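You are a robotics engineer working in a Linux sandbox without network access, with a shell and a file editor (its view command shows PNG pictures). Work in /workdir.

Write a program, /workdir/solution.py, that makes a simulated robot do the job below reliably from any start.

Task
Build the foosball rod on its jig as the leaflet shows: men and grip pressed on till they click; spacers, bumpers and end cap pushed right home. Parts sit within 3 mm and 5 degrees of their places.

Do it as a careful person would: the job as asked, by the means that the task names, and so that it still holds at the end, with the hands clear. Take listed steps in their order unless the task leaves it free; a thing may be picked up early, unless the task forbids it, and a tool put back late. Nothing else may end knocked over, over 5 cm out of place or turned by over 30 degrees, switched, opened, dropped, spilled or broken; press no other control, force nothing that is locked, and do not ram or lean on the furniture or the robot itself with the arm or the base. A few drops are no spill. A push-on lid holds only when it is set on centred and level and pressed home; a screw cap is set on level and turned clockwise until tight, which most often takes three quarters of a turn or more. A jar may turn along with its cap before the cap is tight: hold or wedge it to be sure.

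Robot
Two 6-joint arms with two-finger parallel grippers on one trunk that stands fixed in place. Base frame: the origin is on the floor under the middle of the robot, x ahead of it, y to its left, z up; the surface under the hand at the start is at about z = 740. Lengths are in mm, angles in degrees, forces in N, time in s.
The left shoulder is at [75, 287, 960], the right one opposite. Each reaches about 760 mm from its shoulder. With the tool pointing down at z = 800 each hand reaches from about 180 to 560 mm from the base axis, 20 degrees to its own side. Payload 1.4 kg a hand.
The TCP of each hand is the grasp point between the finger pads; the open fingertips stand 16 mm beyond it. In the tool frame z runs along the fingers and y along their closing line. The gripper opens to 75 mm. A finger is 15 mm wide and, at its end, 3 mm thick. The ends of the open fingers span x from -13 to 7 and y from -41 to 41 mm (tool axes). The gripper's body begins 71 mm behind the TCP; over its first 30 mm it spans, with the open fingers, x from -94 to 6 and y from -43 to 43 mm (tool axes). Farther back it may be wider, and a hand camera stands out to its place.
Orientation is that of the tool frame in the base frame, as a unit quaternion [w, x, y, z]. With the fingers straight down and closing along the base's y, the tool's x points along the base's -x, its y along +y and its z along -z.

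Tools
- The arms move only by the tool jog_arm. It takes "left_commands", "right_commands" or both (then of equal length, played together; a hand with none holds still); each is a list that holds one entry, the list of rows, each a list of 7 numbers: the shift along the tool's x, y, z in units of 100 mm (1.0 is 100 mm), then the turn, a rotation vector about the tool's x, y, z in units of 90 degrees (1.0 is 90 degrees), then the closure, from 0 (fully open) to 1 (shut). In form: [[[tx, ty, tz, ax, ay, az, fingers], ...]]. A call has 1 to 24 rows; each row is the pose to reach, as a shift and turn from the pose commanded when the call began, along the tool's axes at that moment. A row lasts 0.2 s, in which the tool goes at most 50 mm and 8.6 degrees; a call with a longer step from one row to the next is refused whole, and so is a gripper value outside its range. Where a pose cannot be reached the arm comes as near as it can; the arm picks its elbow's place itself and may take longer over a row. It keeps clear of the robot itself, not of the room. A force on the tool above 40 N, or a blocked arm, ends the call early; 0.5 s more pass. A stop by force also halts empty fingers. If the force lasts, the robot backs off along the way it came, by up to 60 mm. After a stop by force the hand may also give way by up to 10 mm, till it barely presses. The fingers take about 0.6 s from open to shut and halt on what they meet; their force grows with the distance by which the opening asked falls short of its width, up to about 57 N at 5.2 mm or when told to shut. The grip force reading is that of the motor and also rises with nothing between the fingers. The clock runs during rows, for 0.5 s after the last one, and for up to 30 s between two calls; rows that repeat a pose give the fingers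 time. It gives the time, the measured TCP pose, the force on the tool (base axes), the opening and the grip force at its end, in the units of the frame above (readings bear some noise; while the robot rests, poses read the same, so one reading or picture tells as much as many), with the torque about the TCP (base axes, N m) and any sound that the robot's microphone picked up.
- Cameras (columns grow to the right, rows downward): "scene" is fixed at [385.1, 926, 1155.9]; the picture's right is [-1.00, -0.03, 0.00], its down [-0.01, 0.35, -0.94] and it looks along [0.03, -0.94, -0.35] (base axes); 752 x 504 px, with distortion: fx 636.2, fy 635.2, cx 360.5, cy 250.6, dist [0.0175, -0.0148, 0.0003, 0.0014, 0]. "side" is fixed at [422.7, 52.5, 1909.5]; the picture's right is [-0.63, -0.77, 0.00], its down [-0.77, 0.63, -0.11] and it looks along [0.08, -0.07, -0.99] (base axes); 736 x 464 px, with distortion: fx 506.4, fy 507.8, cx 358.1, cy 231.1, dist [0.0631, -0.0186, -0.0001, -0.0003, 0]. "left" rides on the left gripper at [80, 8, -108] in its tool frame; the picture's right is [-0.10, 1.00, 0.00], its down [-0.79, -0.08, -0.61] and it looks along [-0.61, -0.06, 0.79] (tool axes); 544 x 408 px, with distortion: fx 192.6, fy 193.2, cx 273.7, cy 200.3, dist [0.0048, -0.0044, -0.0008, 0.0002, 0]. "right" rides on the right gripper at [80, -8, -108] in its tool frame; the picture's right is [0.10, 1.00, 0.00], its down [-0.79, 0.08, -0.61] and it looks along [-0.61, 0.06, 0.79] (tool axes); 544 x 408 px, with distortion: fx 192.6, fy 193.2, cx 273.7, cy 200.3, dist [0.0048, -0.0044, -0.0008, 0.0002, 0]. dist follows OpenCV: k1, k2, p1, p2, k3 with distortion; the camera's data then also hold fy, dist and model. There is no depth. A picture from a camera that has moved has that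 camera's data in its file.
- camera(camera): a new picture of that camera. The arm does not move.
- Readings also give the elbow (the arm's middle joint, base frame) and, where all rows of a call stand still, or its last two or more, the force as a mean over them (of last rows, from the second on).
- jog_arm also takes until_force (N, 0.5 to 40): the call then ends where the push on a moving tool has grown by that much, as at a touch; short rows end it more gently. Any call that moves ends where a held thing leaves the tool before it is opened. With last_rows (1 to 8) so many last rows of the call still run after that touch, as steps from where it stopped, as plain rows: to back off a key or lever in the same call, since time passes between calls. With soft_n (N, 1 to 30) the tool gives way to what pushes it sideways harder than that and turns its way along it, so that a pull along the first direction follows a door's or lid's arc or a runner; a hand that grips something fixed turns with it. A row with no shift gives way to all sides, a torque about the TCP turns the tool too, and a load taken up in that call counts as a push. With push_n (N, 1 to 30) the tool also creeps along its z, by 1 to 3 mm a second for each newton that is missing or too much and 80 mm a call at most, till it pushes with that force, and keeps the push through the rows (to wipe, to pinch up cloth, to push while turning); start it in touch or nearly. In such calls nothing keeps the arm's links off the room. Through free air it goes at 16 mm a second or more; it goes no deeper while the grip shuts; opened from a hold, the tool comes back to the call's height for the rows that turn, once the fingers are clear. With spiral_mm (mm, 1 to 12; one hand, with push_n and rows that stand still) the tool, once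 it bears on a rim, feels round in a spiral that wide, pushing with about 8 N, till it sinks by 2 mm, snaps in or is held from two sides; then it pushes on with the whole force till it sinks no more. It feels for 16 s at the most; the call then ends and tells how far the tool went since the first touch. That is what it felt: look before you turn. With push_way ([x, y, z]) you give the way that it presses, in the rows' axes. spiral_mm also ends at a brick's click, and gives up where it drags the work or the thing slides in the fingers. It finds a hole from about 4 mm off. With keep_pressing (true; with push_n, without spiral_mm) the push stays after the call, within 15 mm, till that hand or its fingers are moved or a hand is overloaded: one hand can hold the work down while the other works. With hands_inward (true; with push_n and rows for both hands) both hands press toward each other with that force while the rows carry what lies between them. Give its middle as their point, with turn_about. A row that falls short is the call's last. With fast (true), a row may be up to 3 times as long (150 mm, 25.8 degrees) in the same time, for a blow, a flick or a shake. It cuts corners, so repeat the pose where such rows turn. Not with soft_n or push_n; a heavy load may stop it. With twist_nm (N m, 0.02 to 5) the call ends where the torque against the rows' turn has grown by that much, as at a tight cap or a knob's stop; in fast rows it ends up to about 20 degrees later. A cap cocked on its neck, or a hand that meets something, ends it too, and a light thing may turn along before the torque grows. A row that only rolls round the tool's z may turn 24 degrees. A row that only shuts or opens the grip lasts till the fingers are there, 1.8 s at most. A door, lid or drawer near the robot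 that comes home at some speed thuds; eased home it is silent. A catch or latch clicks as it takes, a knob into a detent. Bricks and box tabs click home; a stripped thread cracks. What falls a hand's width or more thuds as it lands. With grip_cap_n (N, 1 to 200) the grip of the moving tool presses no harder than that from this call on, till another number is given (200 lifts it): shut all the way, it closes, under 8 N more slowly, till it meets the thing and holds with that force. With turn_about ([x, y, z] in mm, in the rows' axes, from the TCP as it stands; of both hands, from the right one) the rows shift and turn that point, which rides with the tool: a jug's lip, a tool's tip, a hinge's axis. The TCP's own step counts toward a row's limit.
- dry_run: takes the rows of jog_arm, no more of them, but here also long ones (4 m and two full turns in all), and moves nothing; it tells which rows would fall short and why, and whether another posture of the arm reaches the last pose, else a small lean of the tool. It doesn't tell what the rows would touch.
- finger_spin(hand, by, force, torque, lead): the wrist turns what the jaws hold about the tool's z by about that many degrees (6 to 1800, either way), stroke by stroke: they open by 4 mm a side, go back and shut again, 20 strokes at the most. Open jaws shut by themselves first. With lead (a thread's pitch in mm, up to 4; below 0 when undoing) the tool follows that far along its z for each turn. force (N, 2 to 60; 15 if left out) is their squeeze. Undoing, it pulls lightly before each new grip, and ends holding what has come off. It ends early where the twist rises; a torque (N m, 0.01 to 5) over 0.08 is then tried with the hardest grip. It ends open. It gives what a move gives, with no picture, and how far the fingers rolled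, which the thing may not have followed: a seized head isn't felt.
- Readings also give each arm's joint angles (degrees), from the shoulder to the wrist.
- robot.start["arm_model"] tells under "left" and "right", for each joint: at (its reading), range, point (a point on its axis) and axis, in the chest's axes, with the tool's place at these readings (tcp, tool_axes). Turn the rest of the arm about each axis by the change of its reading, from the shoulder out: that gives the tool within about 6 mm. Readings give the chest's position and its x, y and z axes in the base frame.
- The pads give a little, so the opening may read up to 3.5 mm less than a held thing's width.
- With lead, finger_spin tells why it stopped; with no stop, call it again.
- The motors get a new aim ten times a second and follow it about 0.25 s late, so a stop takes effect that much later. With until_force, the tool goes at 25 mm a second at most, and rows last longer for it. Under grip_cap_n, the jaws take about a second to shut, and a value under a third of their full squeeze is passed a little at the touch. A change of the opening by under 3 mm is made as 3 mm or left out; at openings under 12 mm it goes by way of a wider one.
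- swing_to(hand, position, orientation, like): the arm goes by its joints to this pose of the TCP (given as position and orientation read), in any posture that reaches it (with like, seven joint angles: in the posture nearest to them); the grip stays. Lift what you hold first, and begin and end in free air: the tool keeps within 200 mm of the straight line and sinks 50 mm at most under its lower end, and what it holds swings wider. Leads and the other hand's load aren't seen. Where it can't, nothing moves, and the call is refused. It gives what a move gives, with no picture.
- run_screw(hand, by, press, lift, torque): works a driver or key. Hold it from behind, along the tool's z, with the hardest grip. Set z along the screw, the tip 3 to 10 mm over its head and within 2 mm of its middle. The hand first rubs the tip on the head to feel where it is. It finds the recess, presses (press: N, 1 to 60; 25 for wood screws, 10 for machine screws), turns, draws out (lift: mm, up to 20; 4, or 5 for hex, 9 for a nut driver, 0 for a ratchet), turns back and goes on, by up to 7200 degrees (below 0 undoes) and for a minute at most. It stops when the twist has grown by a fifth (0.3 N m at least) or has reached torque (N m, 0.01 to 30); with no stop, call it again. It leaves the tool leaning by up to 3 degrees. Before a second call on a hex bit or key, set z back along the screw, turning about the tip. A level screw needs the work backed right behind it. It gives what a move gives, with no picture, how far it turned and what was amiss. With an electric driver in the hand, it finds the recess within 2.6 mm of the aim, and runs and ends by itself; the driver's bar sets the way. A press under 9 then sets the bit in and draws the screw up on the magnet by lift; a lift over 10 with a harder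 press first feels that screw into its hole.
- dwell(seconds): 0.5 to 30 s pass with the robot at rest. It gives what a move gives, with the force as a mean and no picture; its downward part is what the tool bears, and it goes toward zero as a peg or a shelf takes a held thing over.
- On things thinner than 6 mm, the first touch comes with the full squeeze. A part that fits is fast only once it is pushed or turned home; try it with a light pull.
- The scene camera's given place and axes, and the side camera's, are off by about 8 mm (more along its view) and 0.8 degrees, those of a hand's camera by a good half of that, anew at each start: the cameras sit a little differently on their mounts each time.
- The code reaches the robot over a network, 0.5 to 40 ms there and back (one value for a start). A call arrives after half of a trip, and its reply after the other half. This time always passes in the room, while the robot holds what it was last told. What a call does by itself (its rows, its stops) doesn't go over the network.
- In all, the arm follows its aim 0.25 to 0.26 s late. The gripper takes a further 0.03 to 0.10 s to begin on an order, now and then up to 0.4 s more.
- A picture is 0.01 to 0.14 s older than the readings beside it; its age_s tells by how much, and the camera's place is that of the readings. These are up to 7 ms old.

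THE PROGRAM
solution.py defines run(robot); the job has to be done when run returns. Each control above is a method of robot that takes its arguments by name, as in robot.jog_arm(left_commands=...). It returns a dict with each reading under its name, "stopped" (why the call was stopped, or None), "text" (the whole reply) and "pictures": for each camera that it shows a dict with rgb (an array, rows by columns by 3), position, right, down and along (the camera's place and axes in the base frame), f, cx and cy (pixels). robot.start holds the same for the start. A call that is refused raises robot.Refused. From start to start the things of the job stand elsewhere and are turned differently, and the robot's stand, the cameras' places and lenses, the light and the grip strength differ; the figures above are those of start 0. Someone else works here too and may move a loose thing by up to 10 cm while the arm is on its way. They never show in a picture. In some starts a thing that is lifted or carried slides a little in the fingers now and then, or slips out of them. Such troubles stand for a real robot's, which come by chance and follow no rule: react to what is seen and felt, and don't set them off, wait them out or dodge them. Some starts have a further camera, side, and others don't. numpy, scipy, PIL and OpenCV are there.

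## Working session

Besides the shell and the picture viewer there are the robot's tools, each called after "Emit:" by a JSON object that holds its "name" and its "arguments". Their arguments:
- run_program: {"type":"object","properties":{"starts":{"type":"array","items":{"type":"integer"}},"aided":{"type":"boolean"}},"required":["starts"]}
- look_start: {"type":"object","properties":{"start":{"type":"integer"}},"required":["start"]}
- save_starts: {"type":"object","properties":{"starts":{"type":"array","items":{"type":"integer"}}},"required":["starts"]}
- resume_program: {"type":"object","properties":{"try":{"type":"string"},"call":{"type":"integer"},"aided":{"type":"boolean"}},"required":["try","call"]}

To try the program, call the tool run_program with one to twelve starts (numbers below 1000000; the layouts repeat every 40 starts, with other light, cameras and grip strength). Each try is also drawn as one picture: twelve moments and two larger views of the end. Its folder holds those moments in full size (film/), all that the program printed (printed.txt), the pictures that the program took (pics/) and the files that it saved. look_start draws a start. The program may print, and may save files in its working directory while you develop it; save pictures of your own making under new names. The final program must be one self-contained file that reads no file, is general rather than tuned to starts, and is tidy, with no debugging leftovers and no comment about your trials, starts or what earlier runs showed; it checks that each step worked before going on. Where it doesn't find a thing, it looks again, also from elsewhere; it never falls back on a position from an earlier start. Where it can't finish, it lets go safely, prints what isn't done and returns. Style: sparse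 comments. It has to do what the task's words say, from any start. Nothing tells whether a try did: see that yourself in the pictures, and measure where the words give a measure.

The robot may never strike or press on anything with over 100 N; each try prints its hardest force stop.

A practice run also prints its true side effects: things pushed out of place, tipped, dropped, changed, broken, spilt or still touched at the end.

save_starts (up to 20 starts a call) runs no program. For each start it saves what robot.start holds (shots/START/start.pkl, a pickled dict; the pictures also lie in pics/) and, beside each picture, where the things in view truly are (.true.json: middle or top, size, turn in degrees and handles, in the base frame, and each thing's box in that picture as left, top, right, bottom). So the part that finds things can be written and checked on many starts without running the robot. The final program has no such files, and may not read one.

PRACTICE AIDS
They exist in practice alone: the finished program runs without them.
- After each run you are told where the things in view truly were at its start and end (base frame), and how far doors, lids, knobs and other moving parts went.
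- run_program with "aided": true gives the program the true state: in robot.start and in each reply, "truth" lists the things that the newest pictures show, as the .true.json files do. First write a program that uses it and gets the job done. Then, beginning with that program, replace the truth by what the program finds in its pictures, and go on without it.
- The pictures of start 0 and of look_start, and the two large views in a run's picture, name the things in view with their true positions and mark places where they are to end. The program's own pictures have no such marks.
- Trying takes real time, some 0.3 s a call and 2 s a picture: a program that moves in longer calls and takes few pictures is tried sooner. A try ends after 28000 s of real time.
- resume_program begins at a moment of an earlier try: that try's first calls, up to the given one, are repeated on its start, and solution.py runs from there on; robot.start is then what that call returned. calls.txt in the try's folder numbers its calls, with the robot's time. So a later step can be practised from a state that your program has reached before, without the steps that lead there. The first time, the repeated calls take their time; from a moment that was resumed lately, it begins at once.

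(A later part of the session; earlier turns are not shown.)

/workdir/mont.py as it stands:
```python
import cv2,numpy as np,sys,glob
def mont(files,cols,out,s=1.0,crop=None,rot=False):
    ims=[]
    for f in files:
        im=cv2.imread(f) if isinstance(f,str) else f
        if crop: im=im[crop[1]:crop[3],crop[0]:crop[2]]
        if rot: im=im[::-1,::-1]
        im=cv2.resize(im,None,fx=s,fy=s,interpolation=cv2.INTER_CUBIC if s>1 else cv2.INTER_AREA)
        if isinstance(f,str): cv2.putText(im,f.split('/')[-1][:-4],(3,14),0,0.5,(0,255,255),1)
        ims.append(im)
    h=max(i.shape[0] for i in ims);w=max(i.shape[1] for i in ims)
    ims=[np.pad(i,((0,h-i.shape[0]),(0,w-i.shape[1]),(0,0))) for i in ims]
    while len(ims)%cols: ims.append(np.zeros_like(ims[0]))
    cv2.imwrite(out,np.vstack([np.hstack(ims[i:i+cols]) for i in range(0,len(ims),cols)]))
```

```bash
cd /workdir; sed -n 260,500p src/h_steps.py; cat dev/z_dev.py; cat dev/pr.sh; cat dev/x8.py
```

```text
            arm.held, arm.load = None, 0
        move({arm: arm.goal for arm in self.arms})
        grip(self.arms, 34)
        move({arm: arm.goal @ pose([0, 0, -35]) for arm in self.arms}, 8)

    # -------- rings, cap and grip

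    def threading(self, arm, kind, in_hand, start):
        """The best roll of the hand about the rod for taking a tube, held like that, on from start, and the cost."""
        ys = np.array([start, HOMES[kind] if goes_home(kind, in_hand) else ROD_END - 45])
        tools = on_rod(arm.s, ys[:, None], ROLLS) @ inv(in_hand)
        cost = access(arm, tools, BARE, 36).sum(0) + np.abs(ROLLS) / 60
        cost += np.maximum(min(PUSH[kind], 26) - arm.strength(tools[1], EY), 0) / 4
        return ROLLS[cost.argmin()], cost.min()

    def fit_tube(self, kind, arm):
        """Puts a tube on that arm's end of the rod, or else lays it where it can be taken for that."""
        G, s = GRASPS[kind], arm.s
        thing = min(self.loose(kind), key=lambda t: norm(place(t.pose) - [-100, 400 * s, 0]) - 300 * t.threaded(s), default=None)
        if thing is None:
            raise Trouble(f"a {NAMES[kind]} wasn't found")
        if thing.threaded(s):
            y = abs(thing.pose[1, 3])
            options = [(*self.threading(arm, kind, inv(G.tools[k]), y), k) for k in range(0, len(G.tools), 96)
                       if G.final[k] and goes_home(kind, inv(G.tools[k]))]
            roll, _, k = min(options, key=lambda o: o[1] + G.costs[o[2]] / 2)
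            thing.pose = on_rod(s, y, roll)
            self.take(arm, thing, G.tools[k], G.openings[k])
        else:
            picks = np.where(G.final, self.picks(arm, thing), np.inf)
            start = ROD_END + thing.shape.half + 25
            cost, k = min((picks[k] + self.threading(arm, kind, as_gripped(kind, inv(G.tools[k])), start)[1], k)
                          for k in np.argsort(picks)[:24])
            if cost > 6:
                return self.restage(thing, s)
            print(f"{kind} at {place(thing.pose).round()} {thing.pose[:3, 2].round(2)} {arm.name} grasp {k} cost {cost:.1f}")  #D
            self.pick(arm, thing, G.tools[k], G.openings[k])
            roll = self.thread(arm)
        home = goes_home(kind, arm.in_hand)
        done = self.drive(arm, HOMES[kind] if home else ROD_END - 40, home)
        y = max(s * carry(arm.tool, place(arm.in_hand))[1], HOMES[kind])
        self.let_go(arm, -s * EY * 0.6)
        thing.pose = on_rod(s, y, roll)
        self.refind(thing, self.look(arm), spread((0.5, 4, 0.5), 1))
        y = s * thing.pose[1, 3]
        print("    left at", place(thing.pose).round(1), done)  #D
        thing.fitted = done and abs(y - HOMES[kind] + 1) < 3.4 + 0.3 * self.setbacks
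        thing.pose = on_rod(s, y, 0)
        self.setbacks += home and not thing.fitted

    def line_up(self, arm, goal):
        """Brings the held tube's mouth to where it is at the goal. Returns the tool's pose for that, and the mouth in the hand."""
        thing, front = arm.held, EZ * arm.held.shape.half
        for _ in range(3):
            settle({arm: goal @ inv(arm.in_hand)}, (0.7, 1.5, 0.7), 3, carry(arm.in_hand, front))
            self.look(arm)
            miss = carry(thing.pose, front) - carry(goal, front)
            print("    before", miss.round(1), thing.pose[:3, 2].round(2))  #D
            if norm(miss[::2]) < 0.9:
                break
        return goal @ inv(arm.in_hand), carry(arm.in_hand, front)

    def thread(self, arm):
        """Feels the held tube onto the rod's end. Returns the hand's roll."""
        thing, s = arm.held, arm.s
        start = ROD_END + thing.shape.half
        for attempt, (rise, aside) in enumerate(((0, 0), (2.2, 0), (-2.2, 0), (0, 0), (0, 2), (0, -2))):
            if attempt % 3 == 0:
                roll, cost = self.threading(arm, thing.kind, arm.in_hand, start + 25)
                if not np.isfinite(cost):
                    raise Trouble(f"the {NAMES[thing.kind]} sits badly in the hand")
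                # The rod's end alone doesn't tell its distance, so the hand first sights the jig.
                self.travel(arm, shifted(on_rod(s, start - 170, roll), EZ * 55) @ inv(arm.in_hand))
                self.look(arm, SLIP)
                self.travel(arm, on_rod(s, start + 22, roll) @ inv(arm.in_hand))
            self.look(arm, SLIP)
            before = on_rod(s, start + 5, roll) @ pose([rise, aside, 0])
            tool, mouth = self.line_up(arm, before)
            print("    TRUE", place(thing.pose), true_of(arm, thing.kind, place(thing.pose)))  #D
            t = np.arange(24)
            radius = np.clip((t - 3) / 12, 0, 1) * np.clip((23 - t) / 2, 0, 1)
            wobble = np.c_[3 * sin(t * 60) * radius, 2 * cos(t * 48) * radius, np.minimum(2.5 * t + 2.5, 14)] @ before[:3, :3].T
            arm.follow([tool] * 24, wobble=arm.inch(wobble, mouth))
            for force in (0, 2, 4) if thing.kind == "spacer" else (0, 3, 5, 7, 9, 11, 13, 16, 19, 22):
                if force:
                    arm.follow([tool] * 4, -s * EY * min(force, arm.strength(tool, EY)), arm.inch(wobble[-1] + wobble[11:15] * [0.5, 0, 0.5], mouth))
                self.still_held(arm)
                depth = ROD_END - s * carry(arm.tool, mouth)[1] - FLEX * max(s * arm.force[1], 0)
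                print("    enter", force, round(depth, 1), arm.force, arm.width, true_of(arm, thing.kind, place(thing.pose)))  #D
                if depth > 8:
                    arm.stay()
                    return roll
                if force == 7 and depth > 2.7:
                    arm.follow([tool], -s * EY * force, arm.inch(wobble[-1], mouth), grip_cap_n=30)
                elif force == 7:
                    break
            arm.follow([tool, *arm.way(shifted(tool, s * EY * 10), 5)], grip_cap_n=SQUEEZE[thing.kind])
        raise Trouble(f"the {NAMES[thing.kind]} doesn't go on the rod")

    def drive(self, arm, end, firmly):
        """Pushes the held tube along the rod to the end, and firmly against it. Tells whether that went as it should."""
        kind, s, centre = arm.held.kind, arm.s, place(arm.in_hand)
        # The rod guides the tube, so the hand keeps its own line.
        line, push, stroke = shifted(arm.tool, -EY * carry(arm.tool, centre)[1]), 0.0, 12

        def left():
            return s * carry(arm.tool, centre)[1] - end + FLEX * max(s * arm.force[1], 0)

        for _ in range(45):
            before, most = left(), min(PUSH[kind], arm.strength(arm.tool, EY))
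            if before < 5 and not firmly:
                break
            stroke = min(stroke, max(before, 5))
            goal = shifted(line, EY * (carry(arm.tool, centre)[1] - s * stroke))
            way = [*arm.way(goal, 8), *[goal] * (4 if push > 2 and before > 12 else 1)]
            t = np.arange(len(way))[::-1]
            wobble = np.c_[sin(t * 90), 0 * t, sin(t * 120)] * 2 * (push > 2 and before > 12)
            squeeze = max(SQUEEZE[kind], 2 * push) if kind == "grip" else 200
            reply = arm.follow(way, -s * EY * push, arm.inch(wobble, centre), grip_cap_n=squeeze)
            print("    drive", round(push, 1), round(stroke), round(left(), 1), gap(arm.tool, goal)[[0, 2, 3, 4, 5]].round(1), arm.force, arm.width, true_of(arm, kind, carry(arm.tool, centre)))  #D
            self.still_held(arm)
            if clicked(reply) or reply["stopped"]:
                break
            if before - left() > stroke / 2 and before > 6:
                push, stroke = min(max(s * arm.force[1] - 1, 0), most), min(2 * stroke, 45)
            elif push > most - 0.5:
                break
            else:
                push, stroke = min(push + 3, most), 8
        goal = shifted(line, EY * (carry(arm.tool, centre)[1] + s * FLEX * max(s * arm.force[1], 0)))
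        arm.follow([goal] * 2, -s * EY * 2 * firmly)
        return firmly and (kind != "grip" or clicked(reply))

    # -------- the whole

    def steps(self):
        """The leaflet's steps, each as its name, a test of whether it is done, and a piece of work toward that."""
        def shells(kind):
            return f"the {kind} shells", lambda: not self.free_seats(kind), lambda: self.fit_shell(kind)

        def tube(kind, arm):
            return f"the {arm.name} {NAMES[kind]}", lambda: self.is_on(kind, arm), lambda: self.fit_tube(kind, arm)

        return [shells("plain"), ("the rod", lambda: self.rod.fitted, self.fit_rod), shells("striped"),
                *(tube(kind, arm) for kind in ("spacer", "bumper") for arm in self.arms), *(tube(ENDS[a.name], a) for a in self.arms)]

    def undone(self):
        return [(name, work) for name, done, work in self.steps() if not done()]

    def back_off(self):
        """After a trouble: puts down what is held and lifts the hands."""
        if self.arms[0].held is self.rod:
            self.release_rod()
        for arm in self.arms:
            arm.stay()
            if arm.held and arm.width < 5:
                self.things.remove(arm.held)
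                arm.held = None
            if arm.held:
                arm.held.pose = arm.tool @ arm.in_hand
                if arm.held.kind in TUBES and arm.held.threaded(arm.s):
                    self.let_go(arm)
                else:
                    self.set_aside(arm, arm.s)
            else:
                arm.grip(max(arm.opening, 40))
                arm.slide(shifted(arm.goal, upward(arm.goal) * 40))

    def build(self):
        upset, best = bool(self.missing()), 0
        for _ in range(80):
            if not self.undone():
                return
            checkpoint(self)  #D
            try:
                if upset:
                    self.back_off()
                    self.take_stock()
                    upset = False
                self.undone()[0][1]()
            except (Trouble, self.robot.Refused) as trouble:
                print(f"Trouble with {self.undone()[0][0]}: {trouble}.")
                upset, self.setbacks = True, self.setbacks + 1
            count = sum(t.fitted for t in [self.rod, *self.things])
            if count > best:
                best, self.setbacks = count, 0
            if self.setbacks > 6:
                return


def clicked(reply):
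    return any(line.startswith("heard") and ("snap" in line or "click" in line) for line in reply["text"].splitlines())


def in_nest(miss, slack):
    return norm(miss[:2]) < 4 and -2.5 < miss[2] < 1.6 + slack and norm(miss[3:5]) < 3.5 + slack and abs(miss[5]) < 4


def rod_is_in(miss, slack):
    return abs(miss[1]) < 2.5 and miss[2] + 4.2 * abs(miss[3]) < 2 + slack and abs(miss[4]) < 8 + 2 * slack


def goes_home(kind, in_hand):
    """Whether the hand, holding the tube like that, stays clear of the rod and the men all the way."""
    return not SHAPES[kind].bore or -6 < angle(*in_hand[::2, 2]) < 26


def run(robot):
    job = Job(robot)
    try:
        job.survey()
        job.build()
        if job.undone():
            job.back_off()
    except (Trouble, robot.Refused) as trouble:
        print(f"Stopped: {trouble}.")
    checkpoint(job)  #D
    if job.undone():
        print("Not done:", ", ".join(name for name, _ in job.undone()))
    for arm in job.arms:
        job.park(arm)


# ---- dev only: recorder and checkpoints
import pickle as _pk, time as _time, os as _os, traceback as _tb
np.set_printoptions(precision=2, suppress=True, linewidth=200)
_print = print
_LOG = None
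def print(*a, **k):
    global _LOG
    if _LOG is None: _LOG = open('log.txt', 'w')
    _print(*a, **k, file=_LOG, flush=True)
    if a and str(a[0]).startswith(('Trouble', 'Stopped', 'Not done', '== end', 'Traceback')): _print(*[str(x)[-300:] for x in a])
class Recorder:
    def __init__(self, robot):
        self._r, self.start, self.n, self.t = robot, robot.start, 0, 0
        self.Refused = robot.Refused
        self.f = open('log.pkl', 'wb'); _pk.dump(('start', {}, dict(robot.start)), self.f)
    def __getattr__(self, name):
        if name.startswith('_'): raise AttributeError(name)
        def call(**kw):
            self.n += 1
            r = getattr(self._r, name)(**kw)
            _pk.dump((name, kw, dict(r)), self.f); self.f.flush()
            self.t = r.get('time', self.t)
            for line in r['text'].split('\n'):
                if 'heard' in line: print('    HEARD', self.n, line[:120])
            if name == 'camera': print(f'    [pic {self.n}]', end='')
            return r
        return call
REC = None
class _P(_pk.Pickler):
    def persistent_id(self, o):
        if isinstance(o, Recorder): return 'robot'
        if isinstance(o, Shape): return [k for k in SHAPES if SHAPES[k] is o][0]
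        if isinstance(o, type) and o.__name__ in ('Job', 'Arm', 'Thing', 'View'): return 'C' + o.__name__
class _U(_pk.Unpickler):
    def persistent_load(self, k):
        return REC if k == 'robot' else globals()[k[1:]] if k[0] == 'C' else SHAPES[k]
def checkpoint(job, _=None):
    if REC is None: return
    print(f'== checkpoint {REC.n} t={REC.t} cpu={_time.process_time():.0f}')
    with open(f'cp{REC.n}.pkl', 'wb') as f: _P(f).dump(job)
def restore(path):
    job = _U(open(path, 'rb')).load()
    for a in job.arms:
        if not hasattr(a, 'asked'): a.asked, a.heading = a.solve(a.goal)[0], np.zeros(6)
    return job
_run = run
def run(robot):
    global REC
    REC = Recorder(robot)
    try:
        (globals().get('experiment') or _run)(REC)
    except Exception:
        print(_tb.format_exc()[-1500:])
    print(f'== end {REC.n} t={REC.t} cpu={_time.process_time():.0f}')
def true_of(arm, word, near=None):
    if 'truth' not in REC.start and not AIDED: return ''
    r = REC.camera(camera=arm.name)
    things = r.get('truth') or []
    if isinstance(things, dict): things = things.get('things', [])
    J = JIG_AT if JIG_AT is not None else place(inv(arm.base))
    return [(np.array(t['centre']) - J, t['tilt']) for t in things if word in t['name'] and (near is None or norm(np.array(t['centre']) - J - near) < 90)]
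AIDED, JIG_AT = False, None
#!/bin/bash
# usage: pr.sh run [extra filter]
sed -e 's/\[pic \([0-9]*\)\] */@\1 /g' -e 's/array(//g' -e 's/  */ /g' runs/$1/log.txt | grep -v "look \|travel\|settle\|survey\|^ shell\|^ *$\|^ end \[" | grep -v "${2:-XXXX}" | cut -c1-170
AIDED, JIG_AT = True, np.array([545,20,740])
def experiment(robot):
    class Any(_U):
        def find_class(self,m,n):
            if n=='<lambda>': return None
            return super().find_class(m,n)
    job=restore('/workdir/runs/017_start24/cp609.pkl'); robot.n=609
    job.things=[t for t in job.things if t.fitted]
    job.things.append(Thing('striped',pose([-400,0,0])))
    job.missing_=job.missing
    job.take_stock()
    left,right=job.arms
    for kind,arm in (('bumper',left),('bumper',right),('cap',left),('grip',right)):
        job.__dict__.pop('missing_',None)
        checkpoint(job)
        try: job.fit_tube(kind,arm)
        except Trouble as t: print('Trouble',t); job.back_off()
```

```bash
cd /workdir; dev/pr.sh 023_start6 "in hand\|tube \|refind" | head -120
```

```text
jig [645. -33. 759.]
 @7 mount [ 3.9 -0.9 -7.9 -0.4 0.2 -0.2]
 @13 mount [-4.7 0.3 0.5 0.1 -0.2 -0.7]
missing []
== checkpoint 25 t=54.2 cpu=18
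plain at [-130. 257.] -15 left grasp 6 -> 4
 gripped 29.0 52.1 [ 1.3 -0.3 -0.7 -0.4 -0.5 -0. ]
 over [-1.1 -0.8 -0.5 0.1 -0.5 -0.1]
 over [-1. -0.8 -0.6 0.2 -0.5 -0.2]
 over [-0.4 -0.1 -1.8 0.1 -0.7 -0.1]
 down [-0.8 -0.1 0.3 0.5 0.6 -0.4] [-1.7 1.1 1.3]
 left at [-0.2 -0.2 -0.3 -0.5 0.4 -0.3]
== checkpoint 52 t=89.2 cpu=21
plain at [-147. 50.] 7 right grasp 7 -> 0
 gripped 29.0 52.1 [-0. -0.4 -0. 0.5 0.3 0.8]
 over [-0.1 -0.9 -0.6 -0. -0. -0.1]
 down [ 1.1 0.5 -0.1 -0. 0.5 -0.2] [-2.6 -0.2 2.8]
 left at [ 0.8 0.5 -0.7 -0.7 -0.4 -0.2]
== checkpoint 75 t=121.1 cpu=23
plain at [-150. 142.] 33 right grasp 8 -> 1
 gripped 29.0 52.5 [ 1.1 2.1 1.2 -0.2 0. 0.1]
 over [ 0.8 -0.6 -0.3 0.1 0.2 0. ]
 over [ 0.3 -0.8 -0.8 -0.1 0.6 -0.2]
 down [ 0.4 0.4 0.2 -0.3 1.4 -0.2] [-3.7 -0.4 3.9]
 left at [ 0.4 -0.3 -0.5 -0.3 -0.4 0.5]
== checkpoint 98 t=148.6 cpu=26
restage plain at [-22. 335. 13.] left grasp 33 cost 1.9
 gripped 29.0 51.9 [ 0.5 -0.5 0.5 -0. -0.1 -0.2]
 stage at [-150. 300. 14.] [ 0. 0. 75.] 1.2624336549837616
== checkpoint 114 t=170.2 cpu=28
plain at [-149. 299.] 75 left grasp 7 -> 3
 gripped 29.0 51.3 [-0.2 -0.1 -0.5 0.2 0.6 0.1]
 STOP stopped in row 4 (left hand): the held thing left the tool; the commanded pose is now the measured one
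 @125 Trouble with the plain shells: the plain shell slipped out of the hand.
== checkpoint 125 t=185.9 cpu=28
missing []
plain at [-149. 296.] 67 left grasp 7 -> 3
 gripped 29.0 52.4 [ 0.8 1.1 -0.1 0.2 -0.1 -0.4]
 over [-1.6 -1.3 -1.2 -0.6 -0.1 -0.2]
 over [-0.9 -1.6 -0.6 -0.6 0.1 -0.3]
 over [-0.4 0.2 -1. -0.2 0.1 -0.3]
 down [-0.9 0.2 0.3 -0.1 0.9 -0.2] [-2.2 0.8 2.6]
 left at [-0.6 0.2 0.3 -0.2 0.3 -0.2]
== checkpoint 171 t=245.2 cpu=34
restage plain at [-13. 495. 13.] left grasp 73 cost 2.9
 gripped 29.4 51.7 [ 1.2 -1.2 0.9 0.1 -0.3 -0.1]
 stage at [-150. 80. 18.] [0. 0. 0.] 2.750186970638723
== checkpoint 188 t=267.7 cpu=36
plain at [-138. 82.] 2 right grasp 10 -> 2
 gripped 29.0 51.8 [ 0.2 1. 0.6 -0.3 -0.2 -0. ]
 over [ 1. 1.3 -1.3 -0.2 0.4 0. ]
 over [ 1.3 -0.7 0.1 -0.7 0.9 -0.3]
 over [ 0.7 -1. -0.9 -0.5 0.9 -0.3]
 down [ 0.9 -1.7 2.7 -2.2 1. -0.8] [-1.8 -0.3 2.7]
 over [ 0.1 -0.1 -1.3 -0.2 0.6 -0.3]
 down [-0.3 0.5 0.1 -2.3 0.8 -1.1] [-2.1 -1.6 1.5]
 left at [-0. 0.3 -0.2 0.1 -0.1 -0.2]
== checkpoint 227 t=312.9 cpu=39
restage striped at [ -54. -412. -0.] right grasp 163 cost 3.3
 gripped 18.8 52.5 [ 0.4 0.5 1.5 0. 0.1 -0. ]
 stage at [-150. 60. 0.] [ 0. 0. -75.] 1.450665647019819
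== checkpoint 245 t=336.7 cpu=41
rod grasp left [np.float64(330.0), np.float64(50.0), np.float64(0.0), np.float64(1.0), np.float64(1.750692391151921)]
rod grasp right [np.float64(330.0), np.float64(50.0), np.float64(0.0), np.float64(1.0), np.float64(1.7723610720932363)]
 rod 0.42 323 [ 0.4 -0. -1.3 -0. -0.3 -0.1] at [ 84.4 -0. -18.7 -0. -0.3 -0.1]
 rod 0.36 386 [ 0. 0.1 -0.1 -0. -0.1 0. ] at [ 84.4 0.1 -18.8 -0. -0.4 -0.1]
 gripped [(15.8, [-0.9 , -0.11, 1.24])), (15.5, [ 0.04, -0.15, 0.09]))]
 rod 0.31 356 [ 0.5 -1. 0.2 0.1 -1.6 0.1] at [ 0.9 -0.8 32. 0. -1.8 0.2]
 rod 0.36 336 [-0.1 -0. -0. -0. -0.1 0. ] at [-0. -0.3 10.2 -0.1 -0.3 0.2]
 rod 0.39 309 [-0.1 0.1 -0. 0. -0.2 -0. ] at [ 0.1 0.9 -0.5 0. -0.3 0.2]
 rod left 0.37 792 at [-0.1 1.1 -0.4 -0.1 -2.2 0. ]
== checkpoint 280 t=391.0 cpu=44
striped at [-141. -225.] -15 right grasp 6 -> 0
 gripped 29.0 52.9 [0.3 0.5 0.9 0.7 0.7 0.7]
 STOP stopped in row 5 (right hand): the held thing left the tool; the commanded pose is now the measured one
Trouble with the striped shells: the hand was stopped on its way.
== checkpoint 290 t=402.9 cpu=45
missing []
striped at [-142. -225.] -22 right grasp 6 -> 0
 gripped 29.0 51.9 [0.4 0.3 0.1 0.7 0.4 0.8]
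 over [ 1. -0.2 -0.8 0.3 -0.2 -0.2]
 over [ 0.2 -0.3 -0.2 0.3 0.2 -0.2]
 down [ 1.8 -0.2 1. 0.4 0.5 -0.1] [0.9 0.2 1.5]
 HEARD 329 heard: snap
 press 19 [-1.5 -0.3 2.1]
== checkpoint 333 t=458.4 cpu=50
striped at [-146. 63.] -75 left grasp 6 -> 4
 gripped 29.0 52.0 [ 1.1 -0.2 0.1 0.2 0.1 0. ]
 over [-0.8 -0.7 1.1 -0.2 -0.2 -0.2]
 over [-0.7 -0.6 0.1 -0.3 -0.2 -0.3]
 down [ 0.8 -0. 1.4 -0.2 0.1 -0.4] [-1.5 -1. 2.3]
 HEARD 352 heard: snap
 press 19 [-1.4 0.2 1.5]
== checkpoint 356 t=490.3 cpu=52
striped at [-150. -22.] -5 right grasp 7 -> 1
 gripped 29.0 51.7 [-0.4 -0.4 -0.6 0. 0.4 0. ]
 over [ 0.6 -1.2 -1.4 0. -0.1 -0.1]
 over [ 0.4 -0.2 -1.3 0. -0. -0.1]
 down [ 1.7 0.1 0.8 -0.2 0.5 -0.1] [-0.7 -0. 2.1]
 HEARD 377 heard: snap
 press 19 [-0.8 0.1 2.1]
== checkpoint 381 t=524.5 cpu=55
restage striped at [-184. -108. 1.] right grasp 29 cost 1.6
 gripped 29.4 51.8 [-0.7 -0.1 -0.9 -0. 0.4 0.1]
 stage at [-150. -40. 0.] [ 0. 0. -45.] 1.0905682009186064
== checkpoint 398 t=548.0 cpu=57
striped at [-150. -39.] -45 left grasp 8 -> 3
 gripped 29.0 51.9 [ 1.1 -1.8 1.1 0.3 -0.4 0.1]
 over [ 0.1 2.9 -0.6 0.4 0.2 0.2]
 over [-0.2 0. 0.8 0.2 0.1 -0.1]
 down [-1.6 -1.2 4. 0.9 0.9 -1.6] [-2.8 1.1 4.6]
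 over [-0.5 1.6 -3.1 1.1 0.3 2. ]
 over [-1.4 0.5 0.9 1.4 -2.3 2.1]
 over [ 1. -1.1 0.2 1.6 3. 2.2]
 down [-1.5 2.6 2.3 1.8 1.5 1.8] [-1.9 0.9 2.9]
 press 19 [-3. 0.4 2.2]
 HEARD 433 heard: snap
 press 25 [-1.5 0.5 3.6]
== checkpoint 437 t=603.5 cpu=62
restage striped at [-222. -376. 1.] right grasp 357 cost 5.4
```

```bash
cd /workdir; cat dev/pic.py dev/ov.py; cat dev/env2.py; ls runs/023_start6 | head -30; ls runs | tail -30
```

```text
# usage: pic.py scale x0,y0,x1,y1 run:pic[,pic..] ...
exec(open('/workdir/dev/env2.py').read())
s=float(sys.argv[1]); x0,y0,x1,y1=map(int,sys.argv[2].split(',')); ims=[]
for a in sys.argv[3:]:
    name,ks=a.split(':'); log=load_run(name)
    first=open(f'/workdir/runs/{name}/log.txt').readline()
    off=int(first.split()[2]) if first.startswith('== checkpoint') else 0
    for k in map(int,ks.split(',')):
        while log[k-off][0]!='camera': k+=1
        _,kw,r=log[k-off]; im=r['pictures'][kw['camera']]['rgb'][y0:y1,x0:x1,::-1].astype(float)
        im=cv2.resize((255*(im/255)**0.7).astype(np.uint8),None,fx=s,fy=s,interpolation=cv2.INTER_CUBIC)
        cv2.putText(im,f'{name[9:]}:{k}',(3,14),0,0.5,(0,255,255),1); ims.append(im)
mont(ims,max(1,min(len(ims),int(1620//ims[0].shape[1]))),'/workdir/v/a.png')
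# usage: ov.py scale run:pic ...   overlays the last checkpoint's things on a picture (hand pose from that checkpoint's model, relocated)
exec(open('/workdir/dev/env2.py').read())
def posed(name,k,log=None):
    log=log or load_run(name)
    cps=sorted(int(os.path.basename(f)[2:-4]) for f in glob.glob(f'/workdir/runs/{name}/cp*.pkl'))
    off=cps[0] if log[1][0]!='jog_arm' or len(log)<cps[-1] else 0
    job=restore_run(name,max([c for c in cps if c<k] or cps[:1]))
    _,kw,r=log[k-off]; arm=[a for a in job.arms if a.name==kw['camera']][0]
    v=View(r['pictures'][arm.name]); q=joints(v.pose@inv(arm.told_mount),arm.s)[0]
    m=k-off
    while log[m][0]=='camera': m-=1
    w=log[m][2][arm.name+'_gripper_width']; arm.width=w
    for _ in range(2): arm.locate(v,q,w,job.bodies(job.loose()),[t.body for t in job.loose()])
    return job,arm,v,q
if __name__=='__main__' and sys.argv[0].endswith('ov.py'):
    s=float(sys.argv[1]); ims=[]
    for a in sys.argv[2:]:
        name,k=a.split(':'); job,arm,v,q=posed(name,int(k))
        im=overlay(v,[t.body for t in job.loose()],job.bodies(job.loose()),s=s,crop=(100,20,450,330),gain=min(2.5,150/np.percentile(v.light,70)))
        cv2.putText(im,a,(3,14),0,0.5,(0,255,255),1); ims.append(im)
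    mont(ims,int(1600//ims[0].shape[1]),'/workdir/v/a.png')
import glob as _g
for _f in sorted(_g.glob('/workdir/src/[a-y]_*.py')):
    exec(compile(open(_f).read(),_f,'exec'))
import pickle,json,glob,time,sys,os
sys.path.insert(0,'/workdir')
from mont import mont
np.set_printoptions(precision=2,suppress=True,linewidth=170)
def overlay(view,bodies,others=(),s=2,crop=None,most=4000,spacing=1.5,gain=1):
    im=cv2.resize(np.ascontiguousarray(np.clip(view.rgb[...,::-1]*float(gain),0,255).astype(np.uint8)),None,fx=s,fy=s,interpolation=cv2.INTER_CUBIC)
    if bodies:
        e=Edges(view,bodies,others,spacing=spacing,most=most)
        for (u,v),sd in zip(e.uv,e.sides):
            x,y=int(round((u+.5)*s-.5)),int(round((v+.5)*s-.5))
            im[y:y+1+(s>2.5),x:x+1+(s>2.5)]=(255,255,0) if sd.max()<=1 else (0,255,0)
    if crop: im=im[int(crop[1]*s):int(crop[3]*s),int(crop[0]*s):int(crop[2]*s)]
    return im
def truth(start):
    out={}
    for f in glob.glob(f'/workdir/shots/{start%40}/pics/*.true.json'):
        for t in json.load(open(f))['things']: out[(t['name'],tuple(t['centre']))]=t
    return list(out.values())
def jig_truth(start):
    rod=[t for t in truth(start) if 'spare' in t['name']][0]['centre']
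    return np.array([rod[0]-84,rod[1],740])
def shot(n): return pickle.load(open(f'/workdir/shots/{n}/start.pkl','rb'))
def load_log(run):
    out=[]
    with open(glob.glob(f'/workdir/runs/{run}*/log.pkl')[0],'rb') as f:
        while True:
            try: out.append(pickle.load(f))
            except EOFError: return out
class Replay:
    """Feeds recorded replies; motion calls skip to the last motion before the next picture."""
    class Refused(Exception): pass
    def __init__(self,log,at=0): self.log,self.n,self.start=log,at,log[0][2]
    def camera(self,camera):
        self.n+=1
        while self.log[self.n][0]!='camera': self.n+=1
        return self.log[self.n][2]
    def jog_arm(self,**k):
        if self.log[self.n+1][0]!='camera': self.n+=1
        m=self.n
        while self.log[m][0]=='camera': m-=1
        return self.log[m][2]
def checkpoint(*a): pass
def tube_errors(things,n):
    out=[]
    for t in things:
        if t.kind in ('spacer','bumper','cap'):
            u=min((u for u in truth(n) if t.kind in u['name']),key=lambda u:norm(u['centre']-jig_truth(n)-place(t.pose)))
            out.append(f"{t.kind[0]}{(place(t.pose)+jig_truth(n)-u['centre']).round()} {np.degrees(np.arccos(abs(t.pose[2,2]))):.0f}/{min(u['tilt'],180-u['tilt'])}")
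    return ' '.join(out)
import pickle as _pk
class _U(_pk.Unpickler):
    def persistent_load(self, k): return None if k == 'robot' else globals()[k[1:]] if k[0] == 'C' else SHAPES[k]
    def find_class(self,m,n): return globals()[n] if n in ('Job','Arm','Thing','View','Relief') else super().find_class(m,n)
def restore(run,n): return _U(open(glob.glob(f'/workdir/runs/{run}*/cp{n}.pkl')[0],'rb')).load()
def load_run(name):
    out=[]
    with open(f'/workdir/runs/{name}/log.pkl','rb') as f:
        while True:
            try: out.append(pickle.load(f))
            except EOFError: return out
def restore_run(name,n): return _U(open(f'/workdir/runs/{name}/cp{n}.pkl','rb')).load()
def view_at(log,job,k):
    """posed view of call k, using the arm model in job"""
    name,kw,r=log[k]; arm=[a for a in job.arms if a.name==kw['camera']][0]
    v=View(r['pictures'][arm.name]); q=joints(v.pose@inv(arm.told_mount),arm.s)[0]
    m=k
    while log[m][0]=='camera' : m-=1
    arm.pose_view(v,q,log[m][2][arm.name+'_gripper_width']); return v
def views018(n):
    name=f'018_start{n}'; log=load_run(name)
    job=restore_run(name,13); far=[view_at(log,job,k) for k in (3,5,7,9,11,13)]
    near=[view_at(log,restore_run(name,k),k) for k in (15,17,19,21,23,25)]
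    return job,far,near
S018=(2,4,8,19,21,27,29,36)
calls.txt
cp1048.pkl
cp1066.pkl
cp1113.pkl
cp114.pkl
cp125.pkl
cp171.pkl
cp188.pkl
cp227.pkl
cp245.pkl
cp25.pkl
cp280.pkl
cp290.pkl
cp333.pkl
cp356.pkl
cp381.pkl
cp398.pkl
cp437.pkl
cp444.pkl
cp482.pkl
cp52.pkl
cp534.pkl
cp642.pkl
cp715.pkl
cp75.pkl
cp758.pkl
cp829.pkl
cp889.pkl
cp893.pkl
cp924.pkl
020_start1
020_start10
020_start11
020_start12
020_start14
020_start15
020_start16
020_start5
020_start6
020_start7
020_start9
021_start3
022_start17
022_start20
022_start22
022_start23
022_start25
022_start26
023_start1
023_start10
023_start11
023_start14
023_start15
023_start16
023_start2
023_start3
023_start4
023_start6
023_start7
023_start9
```

```bash
cd /workdir; dev/pr.sh 023_start6 "in hand\|tube \|refind\|over \|drive " | sed -n '100,330p' | cut -c1-140
```

```text
missing []
restage striped at [-219. -360. 0.] right grasp 159 cost 6.8
 gripped 18.8 52.2 [ 2.2 -0.4 1.9 0. -0.3 0.4]
 stage at [-144.36 -289.36 52.72] [ 16. -38. 43.] 4.4227920795989295
== checkpoint 482 t=670.9 cpu=67
striped at [-138. -281.] 46 right grasp 8 -> 2
 gripped 29.0 52.0 [0.4 0.2 0.5 0.1 0.1 0. ]
 down [ 1.9 0.8 8. -0.8 -6.2 -0.1] [-2.2 -0.8 3.5]
 down [-1.7 -0.8 4.5 -2. -2.5 -0.2] [-1.3 0.2 4.1]
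 down [-0.6 -0.6 3.5 -2. 1.5 -0.3] [-4.7 -0.9 4.8]
 press 19 [-1.6 -0.5 1.7]
 HEARD 530 heard: snap
 press 25 [-1.9 -0.1 2.7]
== checkpoint 534 t=736.8 cpu=73
spacer at [-182. 383. 17.] [ 0.05 1. -0. ] left grasp 155 cost 1.4
 gripped 25.7 30.4 [-6.6 -0.8 0.9 0.3 0.9 1.6]
 before [-1.4 1.6 -0.6] [-0.01 -1. 0.02]
 before [-0.6 1.1 -0.3] [-0.01 -1. 0.02]
 TRUE [ -0.55 476.11 47.01] 
 enter 0 -2.4 [0.29 1.5 0.01] 25.7 
 enter 2 -2.1 [-0.01 3.7 0.04] 25.7 
 enter 4 -1.4 [ 0.48 4.9 -0.15] 25.7 
 before [-1.6 1.2 -0.2] [-0.02 -1. 0.03]
 before [ 0. -0.2 1.1] [-0.03 -1. 0.04]
 before [-0.5 -0. -1. ] [-0.03 -1. 0.04]
 TRUE [ -1.8 474.97 47.84] 
 enter 0 -2.0 [ 0.3 1.1 -0.19] 25.7 
 enter 2 -1.6 [-0.21 3.01 -0.67] 25.7 
 enter 4 -1.0 [-0.62 4.4 -0.36] 25.7 
 before [-1.7 0.1 -1.1] [-0.05 -1. 0.06]
 before [0.9 0.9 0.9] [-0.05 -1. 0.06]
 before [-0.7 0.2 -1.5] [-0.05 -1. 0.06]
 TRUE [ 0.93 475.14 43.92] 
 enter 0 -2.6 [ 0.69 2.01 -0.98] 25.7 
 enter 2 -2.1 [0.29 3.3 0.13] 25.7 
 enter 4 -1.0 [-0.31 4.01 -0.66] 25.7 
 before [-0.9 1. 0.6] [-0.02 -1. 0.02]
 before [0.4 0.5 0.8] [-0. -1. 0.]
 TRUE [ 0.45 475.49 48.16] 
 enter 0 -1.9 [0.3 0.5 0. ] 25.7 
 enter 2 -2.1 [ 1.39 3.21 -0.77] 25.7 
 enter 4 -1.4 [ 0.68 4.7 -0.06] 25.7 
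 before [0.3 1.4 1.6] [-0.03 -1. 0.04]
 before [-0.3 1.6 -0.4] [-0.01 -1. 0.01]
 TRUE [ -1.82 476.57 45.65] 
 enter 0 -1.6 [-0. 1. -0.19] 25.7 
 enter 2 -1.8 [ 0.29 3.61 -0.67] 25.7 
 enter 4 -0.9 [-0.42 4.9 -0.05] 25.7 
 before [-1.8 2.2 -0.5] [-0.03 -1. 0.04]
 before [0.6 0.5 1.7] [-0.02 -1. 0.02]
 before [-0.6 -0. -0.1] [-0.02 -1. 0.02]
 TRUE [ 0.98 474.96 48.5 ] 
 enter 0 -1.7 [ 0.09 1.5 -0.39] 25.7 
 enter 2 -1.4 [ 0.09 3.11 -1.37] 25.7 
 enter 4 -1.0 [ 2.38 5.22 -1.15] 25.7 
Trouble with the left spacer: the spacer doesn't go on the rod.
== checkpoint 642 t=860.5 cpu=78
 stage at [-185. 365. 28.6] [-68. -68. -70.] 0.1767035460085245
 gone bumper [-188. -428. 29.] 0.14
missing []
spacer at [-185. 367. 24.] [0.01 1. 0. ] left grasp 23 cost 1.4
 gripped 26.1 29.2 [ 0.3 0.1 -0.4 0.6 0.7 0.7]
 before [-1.9 0. -1.9] [ 0.01 -1. -0.01]
 before [0.5 0.9 1.4] [ 0.01 -1. -0.01]
 before [-0.7 0.2 -0.5] [ 0.01 -1. -0. ]
 TRUE [ -0.76 475.21 46.95] 
 enter 0 7.6 [-1. -1.1 -0.71] 25.7 
 enter 2 18.1 [-1.3 -1.49 -1.11] 25.7 
 left at [ -0.4 259.6 47. ] True
== checkpoint 715 t=968.2 cpu=84
spacer at [-185. -361. 29.] [0.01 1. 0. ] right grasp 107 cost 1.5
 gripped 25.7 30.9 [-1.5 -1. -1.4 -0.1 0.4 -0.1]
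 before [0. 0.7 1.2] [-0.02 1. 0.03]
 before [ 0.7 -0. -0.8] [ 0.03 1. -0.03]
 before [1.2 1.2 1.3] [ 0.01 1. -0. ]
 TRUE [ 1.15 -473.76 48.76] 
 enter 0 6.4 [ 0.7 -0.11 0.8 ] 25.7 
 enter 2 17.0 [ 0.2 -0.51 0.69] 25.7 
 left at [ -0.2 -262. 47.1] True
== checkpoint 758 t=1019.8 cpu=87
bumper at [-136. 424. 17.] [ 0.01 1. -0. ] left grasp 155 cost 1.4
 gripped 24.1 10.1 [2. 0.9 0.3 0.6 0.8 1.1]
 before [-1. 0.2 -0.5] [-0.01 -1. 0.01]
 before [-1. 0.1 -0.1] [-0.01 -1. 0.01]
 before [-0.9 0.3 -0.1] [-0.01 -1. 0.01]
 TRUE [ -0.75 480.31 47.2 ] 
 enter 0 3.4 [-0.9 -0. -0.1] 24.1 
 enter 3 3.9 [0.69 4.3 0.04] 24.1 
 enter 5 5.2 [ 0.18 4.82 -1.75] 24.1 
 enter 7 5.1 [1.48 6.6 0.36] 24.1 
 enter 9 6.0 [ 0.67 8.71 -0.52] 20.1 
 enter 11 6.4 [ 0.47 10.1 0.5 ] 20.1 
 enter 13 6.7 [ 1.15 12.91 -0.78] 20.1 
 enter 16 6.8 [ 0.55 15.51 -0.35] 20.1 
 STOP stopped in row 4 (left hand): the arm was blocked; the commanded pose is now the measured one
 enter 19 3.5 [ 1.49 2.71 -0.68] 20.5 
 STOP stopped in row 6 (left hand): the arm was blocked; the commanded pose is now the measured one
 enter 22 4.8 [-1.3 -0.3 -0.1] 20.5 
 before [-1. -1.1 1.3] [-0.01 -1. 0.03]
 before [-1.5 -0. -0.2] [-0. -1. 0.02]
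 before [-0.3 0.6 -0.6] [ 0. -1. 0.02]
 TRUE [ -1.74 480.61 48.27] 
 enter 0 4.6 [-0.5 0.61 -1.19] 22.8 
 enter 3 5.8 [ 0.89 3.51 -0.57] 22.8 
 enter 5 32.6 [ 0.79 1.02 -1.29] 27.1 
 STOP stopped in row 3 (left hand): the arm was blocked; the commanded pose is now the measured one
Trouble with the left bumper: the bumper isn't where it was expected.
== checkpoint 829 t=1108.3 cpu=90
 threaded bumper 1 271.0 0.13 fit 0.42 4.7
 threaded bumper -1 262.0 -0.54 fit 0.08 -1.1
missing ['bumper']
 threaded bumper 1 274.0 0.63 fit 0.44 1.6
missing []
 gripped 27.1 11.3 [ 0.9 -0.2 -0.3 1.1 1.2 -0.5]
 left at [ -1.2 275.6 46.5] True
== checkpoint 889 t=1190.8 cpu=97
bumper at [-176. -454. 10.] [-0. -0. 1.] right grasp 89 cost 3.2
Trouble with the right bumper: the bumper isn't where it was expected.
== checkpoint 893 t=1196.3 cpu=98
 threaded bumper -1 262.0 -0.54 fit 0.10 -3.6
missing []
bumper at [-176. -454. 10.] [-0. -0. 1.] right grasp 90 cost 3.3
Trouble with the right bumper: the bumper isn't where it was expected.
== checkpoint 924 t=1249.3 cpu=103
 threaded bumper -1 262.0 -0.53 fit 0.06 -0.5
missing []
bumper at [-176. -454. 10.] [-0. -0. 1.] right grasp 89 cost 3.4
Trouble with the right bumper: the bumper isn't where it was expected.
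== checkpoint 955 t=1300.0 cpu=108
 threaded bumper -1 262.0 -0.54 fit 0.11 -2.8
missing []
bumper at [-176. -454. 10.] [-0. -0. 1.] right grasp 90 cost 3.3
Trouble with the right bumper: the bumper isn't where it was expected.
== checkpoint 986 t=1351.0 cpu=113
 threaded bumper -1 262.0 -0.54 fit 0.07 -1.0
missing []
bumper at [-177. -454. 10.] [-0. -0. 1.] right grasp 90 cost 3.3
 gripped 26.7 9.6 [ 0.2 0.8 5.4 -1. -1.4 1.5]
 SLID 0.62 70 [-3.4 0.6 1.1 0.3 -4.2 3.7]
 SLID 0.67 72 [-1.1 0.1 2.7 -0.3 3.4 2.3]
 before [ 0.2 0.3 -0.9] [0. 1. 0.]
 before [0.8 0.1 0.5] [0. 1. 0.01]
 before [0.7 0.1 0.5] [0. 1. 0.01]
 TRUE [ 0.66 -479.9 47.87] 
 enter 0 -0.2 [-0.8 -1. -0.51] 26.4 
 enter 3 12.0 [-0.69 -1.6 -0.11] 26.7 
 left at [ -0. -466.3 47.4] True
== checkpoint 1048 t=1442.9 cpu=119
 gripped 27.7 13.5 [ 0.5 0.3 -0.5 -0.2 -0. 0. ]
Trouble with the right bumper: the bumper isn't where it was expected.
== checkpoint 1066 t=1466.2 cpu=120
 threaded bumper -1 466.0 0.18 fit 0.28 1.5
missing []
 gripped 27.4 7.5 [ 0.7 -1. 0. -0.1 -0.1 -0.1]
 STOP stopped in row 6 (right hand): the arm was blocked; the commanded pose is now the measured one
 left at [ -1.5 -466.6 45.9] True
== checkpoint 1113 t=1530.7 cpu=124
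Not done: the right bumper, the left end cap, the right grip
== end 1115 t=1539.0 cpu=124
```

```bash
cd /workdir; ls runs/023_start6 | grep -v pkl; ls runs/023_start6/film; cat runs/023_start6/printed.txt | tail -20; grep -n "pic" runs/023_start6/log.txt | sed -n '/pic 53[0-9]\|pic 54[0-9]\|pic 55[0-9]/p' | cut -c1-200
```

```text
calls.txt
film
film.png
log.txt
pics
printed.txt
solution.py
00_0s.png
01_69s.png
02_105s.png
03_165s.png
04_264s.png
05_363s.png
06_559s.png
07_733s.png
08_906s.png
09_1119s.png
10_1308s.png
11_1539s.png
Trouble with the plain shells: the plain shell slipped out of the hand.
Trouble with the striped shells: the hand was stopped on its way.
Trouble with the striped shells: the striped shell wasn't between the jaws.
Trouble with the left spacer: the spacer doesn't go on the rod.
Trouble with the left bumper: the bumper isn't where it was expected.
Trouble with the right bumper: the bumper isn't where it was expected.
Trouble with the right bumper: the bumper isn't where it was expected.
Trouble with the right bumper: the bumper isn't where it was expected.
Trouble with the right bumper: the bumper isn't where it was expected.
Trouble with the right bumper: the bumper isn't where it was expected.
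Not done: the right bumper, the left end cap, the right grip
== end 1115 t=1539.0 cpu=124
652:    [pic 534]    look right 0.54 852 [-0.2  0.9  1.2 -0.   0.1  0. ] sd [0.14 0.12 0.07]
656:    [pic 536]    look left 0.45 900 [-0.3 -0.5  0.1 -0.3  0.1  0. ] sd [0.22 0.32 0.45]
658:    [pic 538]    look left 0.42 900 [-0.7 -0.1 -0.2 -0.1  0.1 -0. ] sd [0.23 0.24 0.38]
663:    [pic 546]    in hand 0.61 91 [ 1.3 -0.   4.4 -0.   0.1  0.1]
666:    [pic 549]    in hand 0.55 95 [ 1.3  0.   4.5 -0.   0.8  0.1]
669:    [pic 551]    in hand 0.55 94 [ 1.2  0.1  4.  -0.  -0.5  0. ]
672:    [pic 554]    in hand 0.47 96 [ 1.4  0.1  4.1 -0.   0.8  0. ]
676:    [pic 558]    in hand 0.47 96 [ 1.4  0.1  4.2 -0.   0.6  0. ]
```

```bash
cd /workdir; python3 dev/pic.py 2 140,60,410,280 023_start6:536,538,546,549,554,558,562,567,722,730,735,738; sed -n 650,690p runs/023_start6/log.txt | cut -c1-170
```

```text
    HEARD 530 heard: snap
    press 25 [-1.9 -0.1  2.7]
    [pic 534]    look right 0.54 852 [-0.2  0.9  1.2 -0.   0.1  0. ] sd [0.14 0.12 0.07]
== checkpoint 534 t=736.8 cpu=73
spacer at [-182.  383.   17.] [ 0.05  1.   -0.  ] left grasp 155 cost 1.4
    travel [ 0.3 -2.   1.   0.2 -0.  -0.4]
    [pic 536]    look left 0.45 900 [-0.3 -0.5  0.1 -0.3  0.1  0. ] sd [0.22 0.32 0.45]
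    refind 0.57 94 [ 0.4  0.9  0.3  2.2 -8.3 -1.2]
    [pic 538]    look left 0.42 900 [-0.7 -0.1 -0.2 -0.1  0.1 -0. ] sd [0.23 0.24 0.38]
    refind 0.61 97 [ 0.   0.2  0.1 -0.8  0.1 -0.8]
    settle 2 [[-0.9, 0.7, 0.6]]
    settle 2 [[0.8, 0.2, -4.1]]
    gripped 25.7 30.4 [-6.6 -0.8  0.9  0.3  0.9  1.6]
    [pic 546]    in hand 0.61 91 [ 1.3 -0.   4.4 -0.   0.1  0.1]
    look left 0.44 900 [ 0.1 -1.6  0.8 -0.1  0.1 -0.2] sd [0.21 0.23 0.38]
    travel [-0.7 -0.2 -1.2  0.1  0.  -0.2]
    [pic 549]    in hand 0.55 95 [ 1.3  0.   4.5 -0.   0.8  0.1]
    look left 0.51 900 [-0.7 -0.9  0.1 -0.3  0.1 -0.1] sd [0.19 0.16 0.2 ]
    travel [ 0.1  0.1  0.3 -0.2 -0.   0. ]
    [pic 551]    in hand 0.55 94 [ 1.2  0.1  4.  -0.  -0.5  0. ]
    look left 0.53 143 [-0.1  0.8  1.7  0.   0.   0. ] sd [0.25 0.26 0.28]
    settle 1 [[0.6, -0.6, 0.1]]
    [pic 554]    in hand 0.47 96 [ 1.4  0.1  4.1 -0.   0.8  0. ]
    look left 0.49 189 [ 0.2 -0.6  0.4  0.1  0.  -0. ] sd [0.25 0.28 0.26]
    before [-1.4  1.6 -0.6] [-0.01 -1.    0.02]
    settle 3 [[-0.6, 0.9, 0.0]]
    [pic 558]    in hand 0.47 96 [ 1.4  0.1  4.2 -0.   0.6  0. ]
    look left 0.50 183 [ 0.2 -1.4  0.   0.1  0.   0. ] sd [0.25 0.28 0.25]
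    before [-0.6  1.1 -0.3] [-0.01 -1.    0.02]
    TRUE [ -0.55 476.11  47.01] 
    enter 0 -2.4 [0.29 1.5  0.01] 25.7 
    enter 2 -2.1 [-0.01  3.7   0.04] 25.7 
    enter 4 -1.4 [ 0.48  4.9  -0.15] 25.7 
    [pic 563]    in hand 0.53 92 [ 1.2  0.1  3.9 -0.  -1.   0. ]
    look left 0.50 155 [-0.6  0.5  0.1  0.   0.   0.1] sd [0.24 0.33 0.25]
    settle 2 [[0.1, -0.4, -0.5]]
    [pic 567]    in hand 0.49 94 [ 1.4  0.   4.1 -0.  -0.3  0. ]
    look left 0.52 208 [ 0.5 -1.   0.4  0.   0.   0. ] sd [0.24 0.25 0.24]
    before [-1.6  1.2 -0.2] [-0.02 -1.    0.03]
    settle 3 [[-0.8, -0.0, -1.5]]
    [pic 571]    in hand 0.50 98 [ 1.5  0.   4.3 -0.   0.9  0. ]
```

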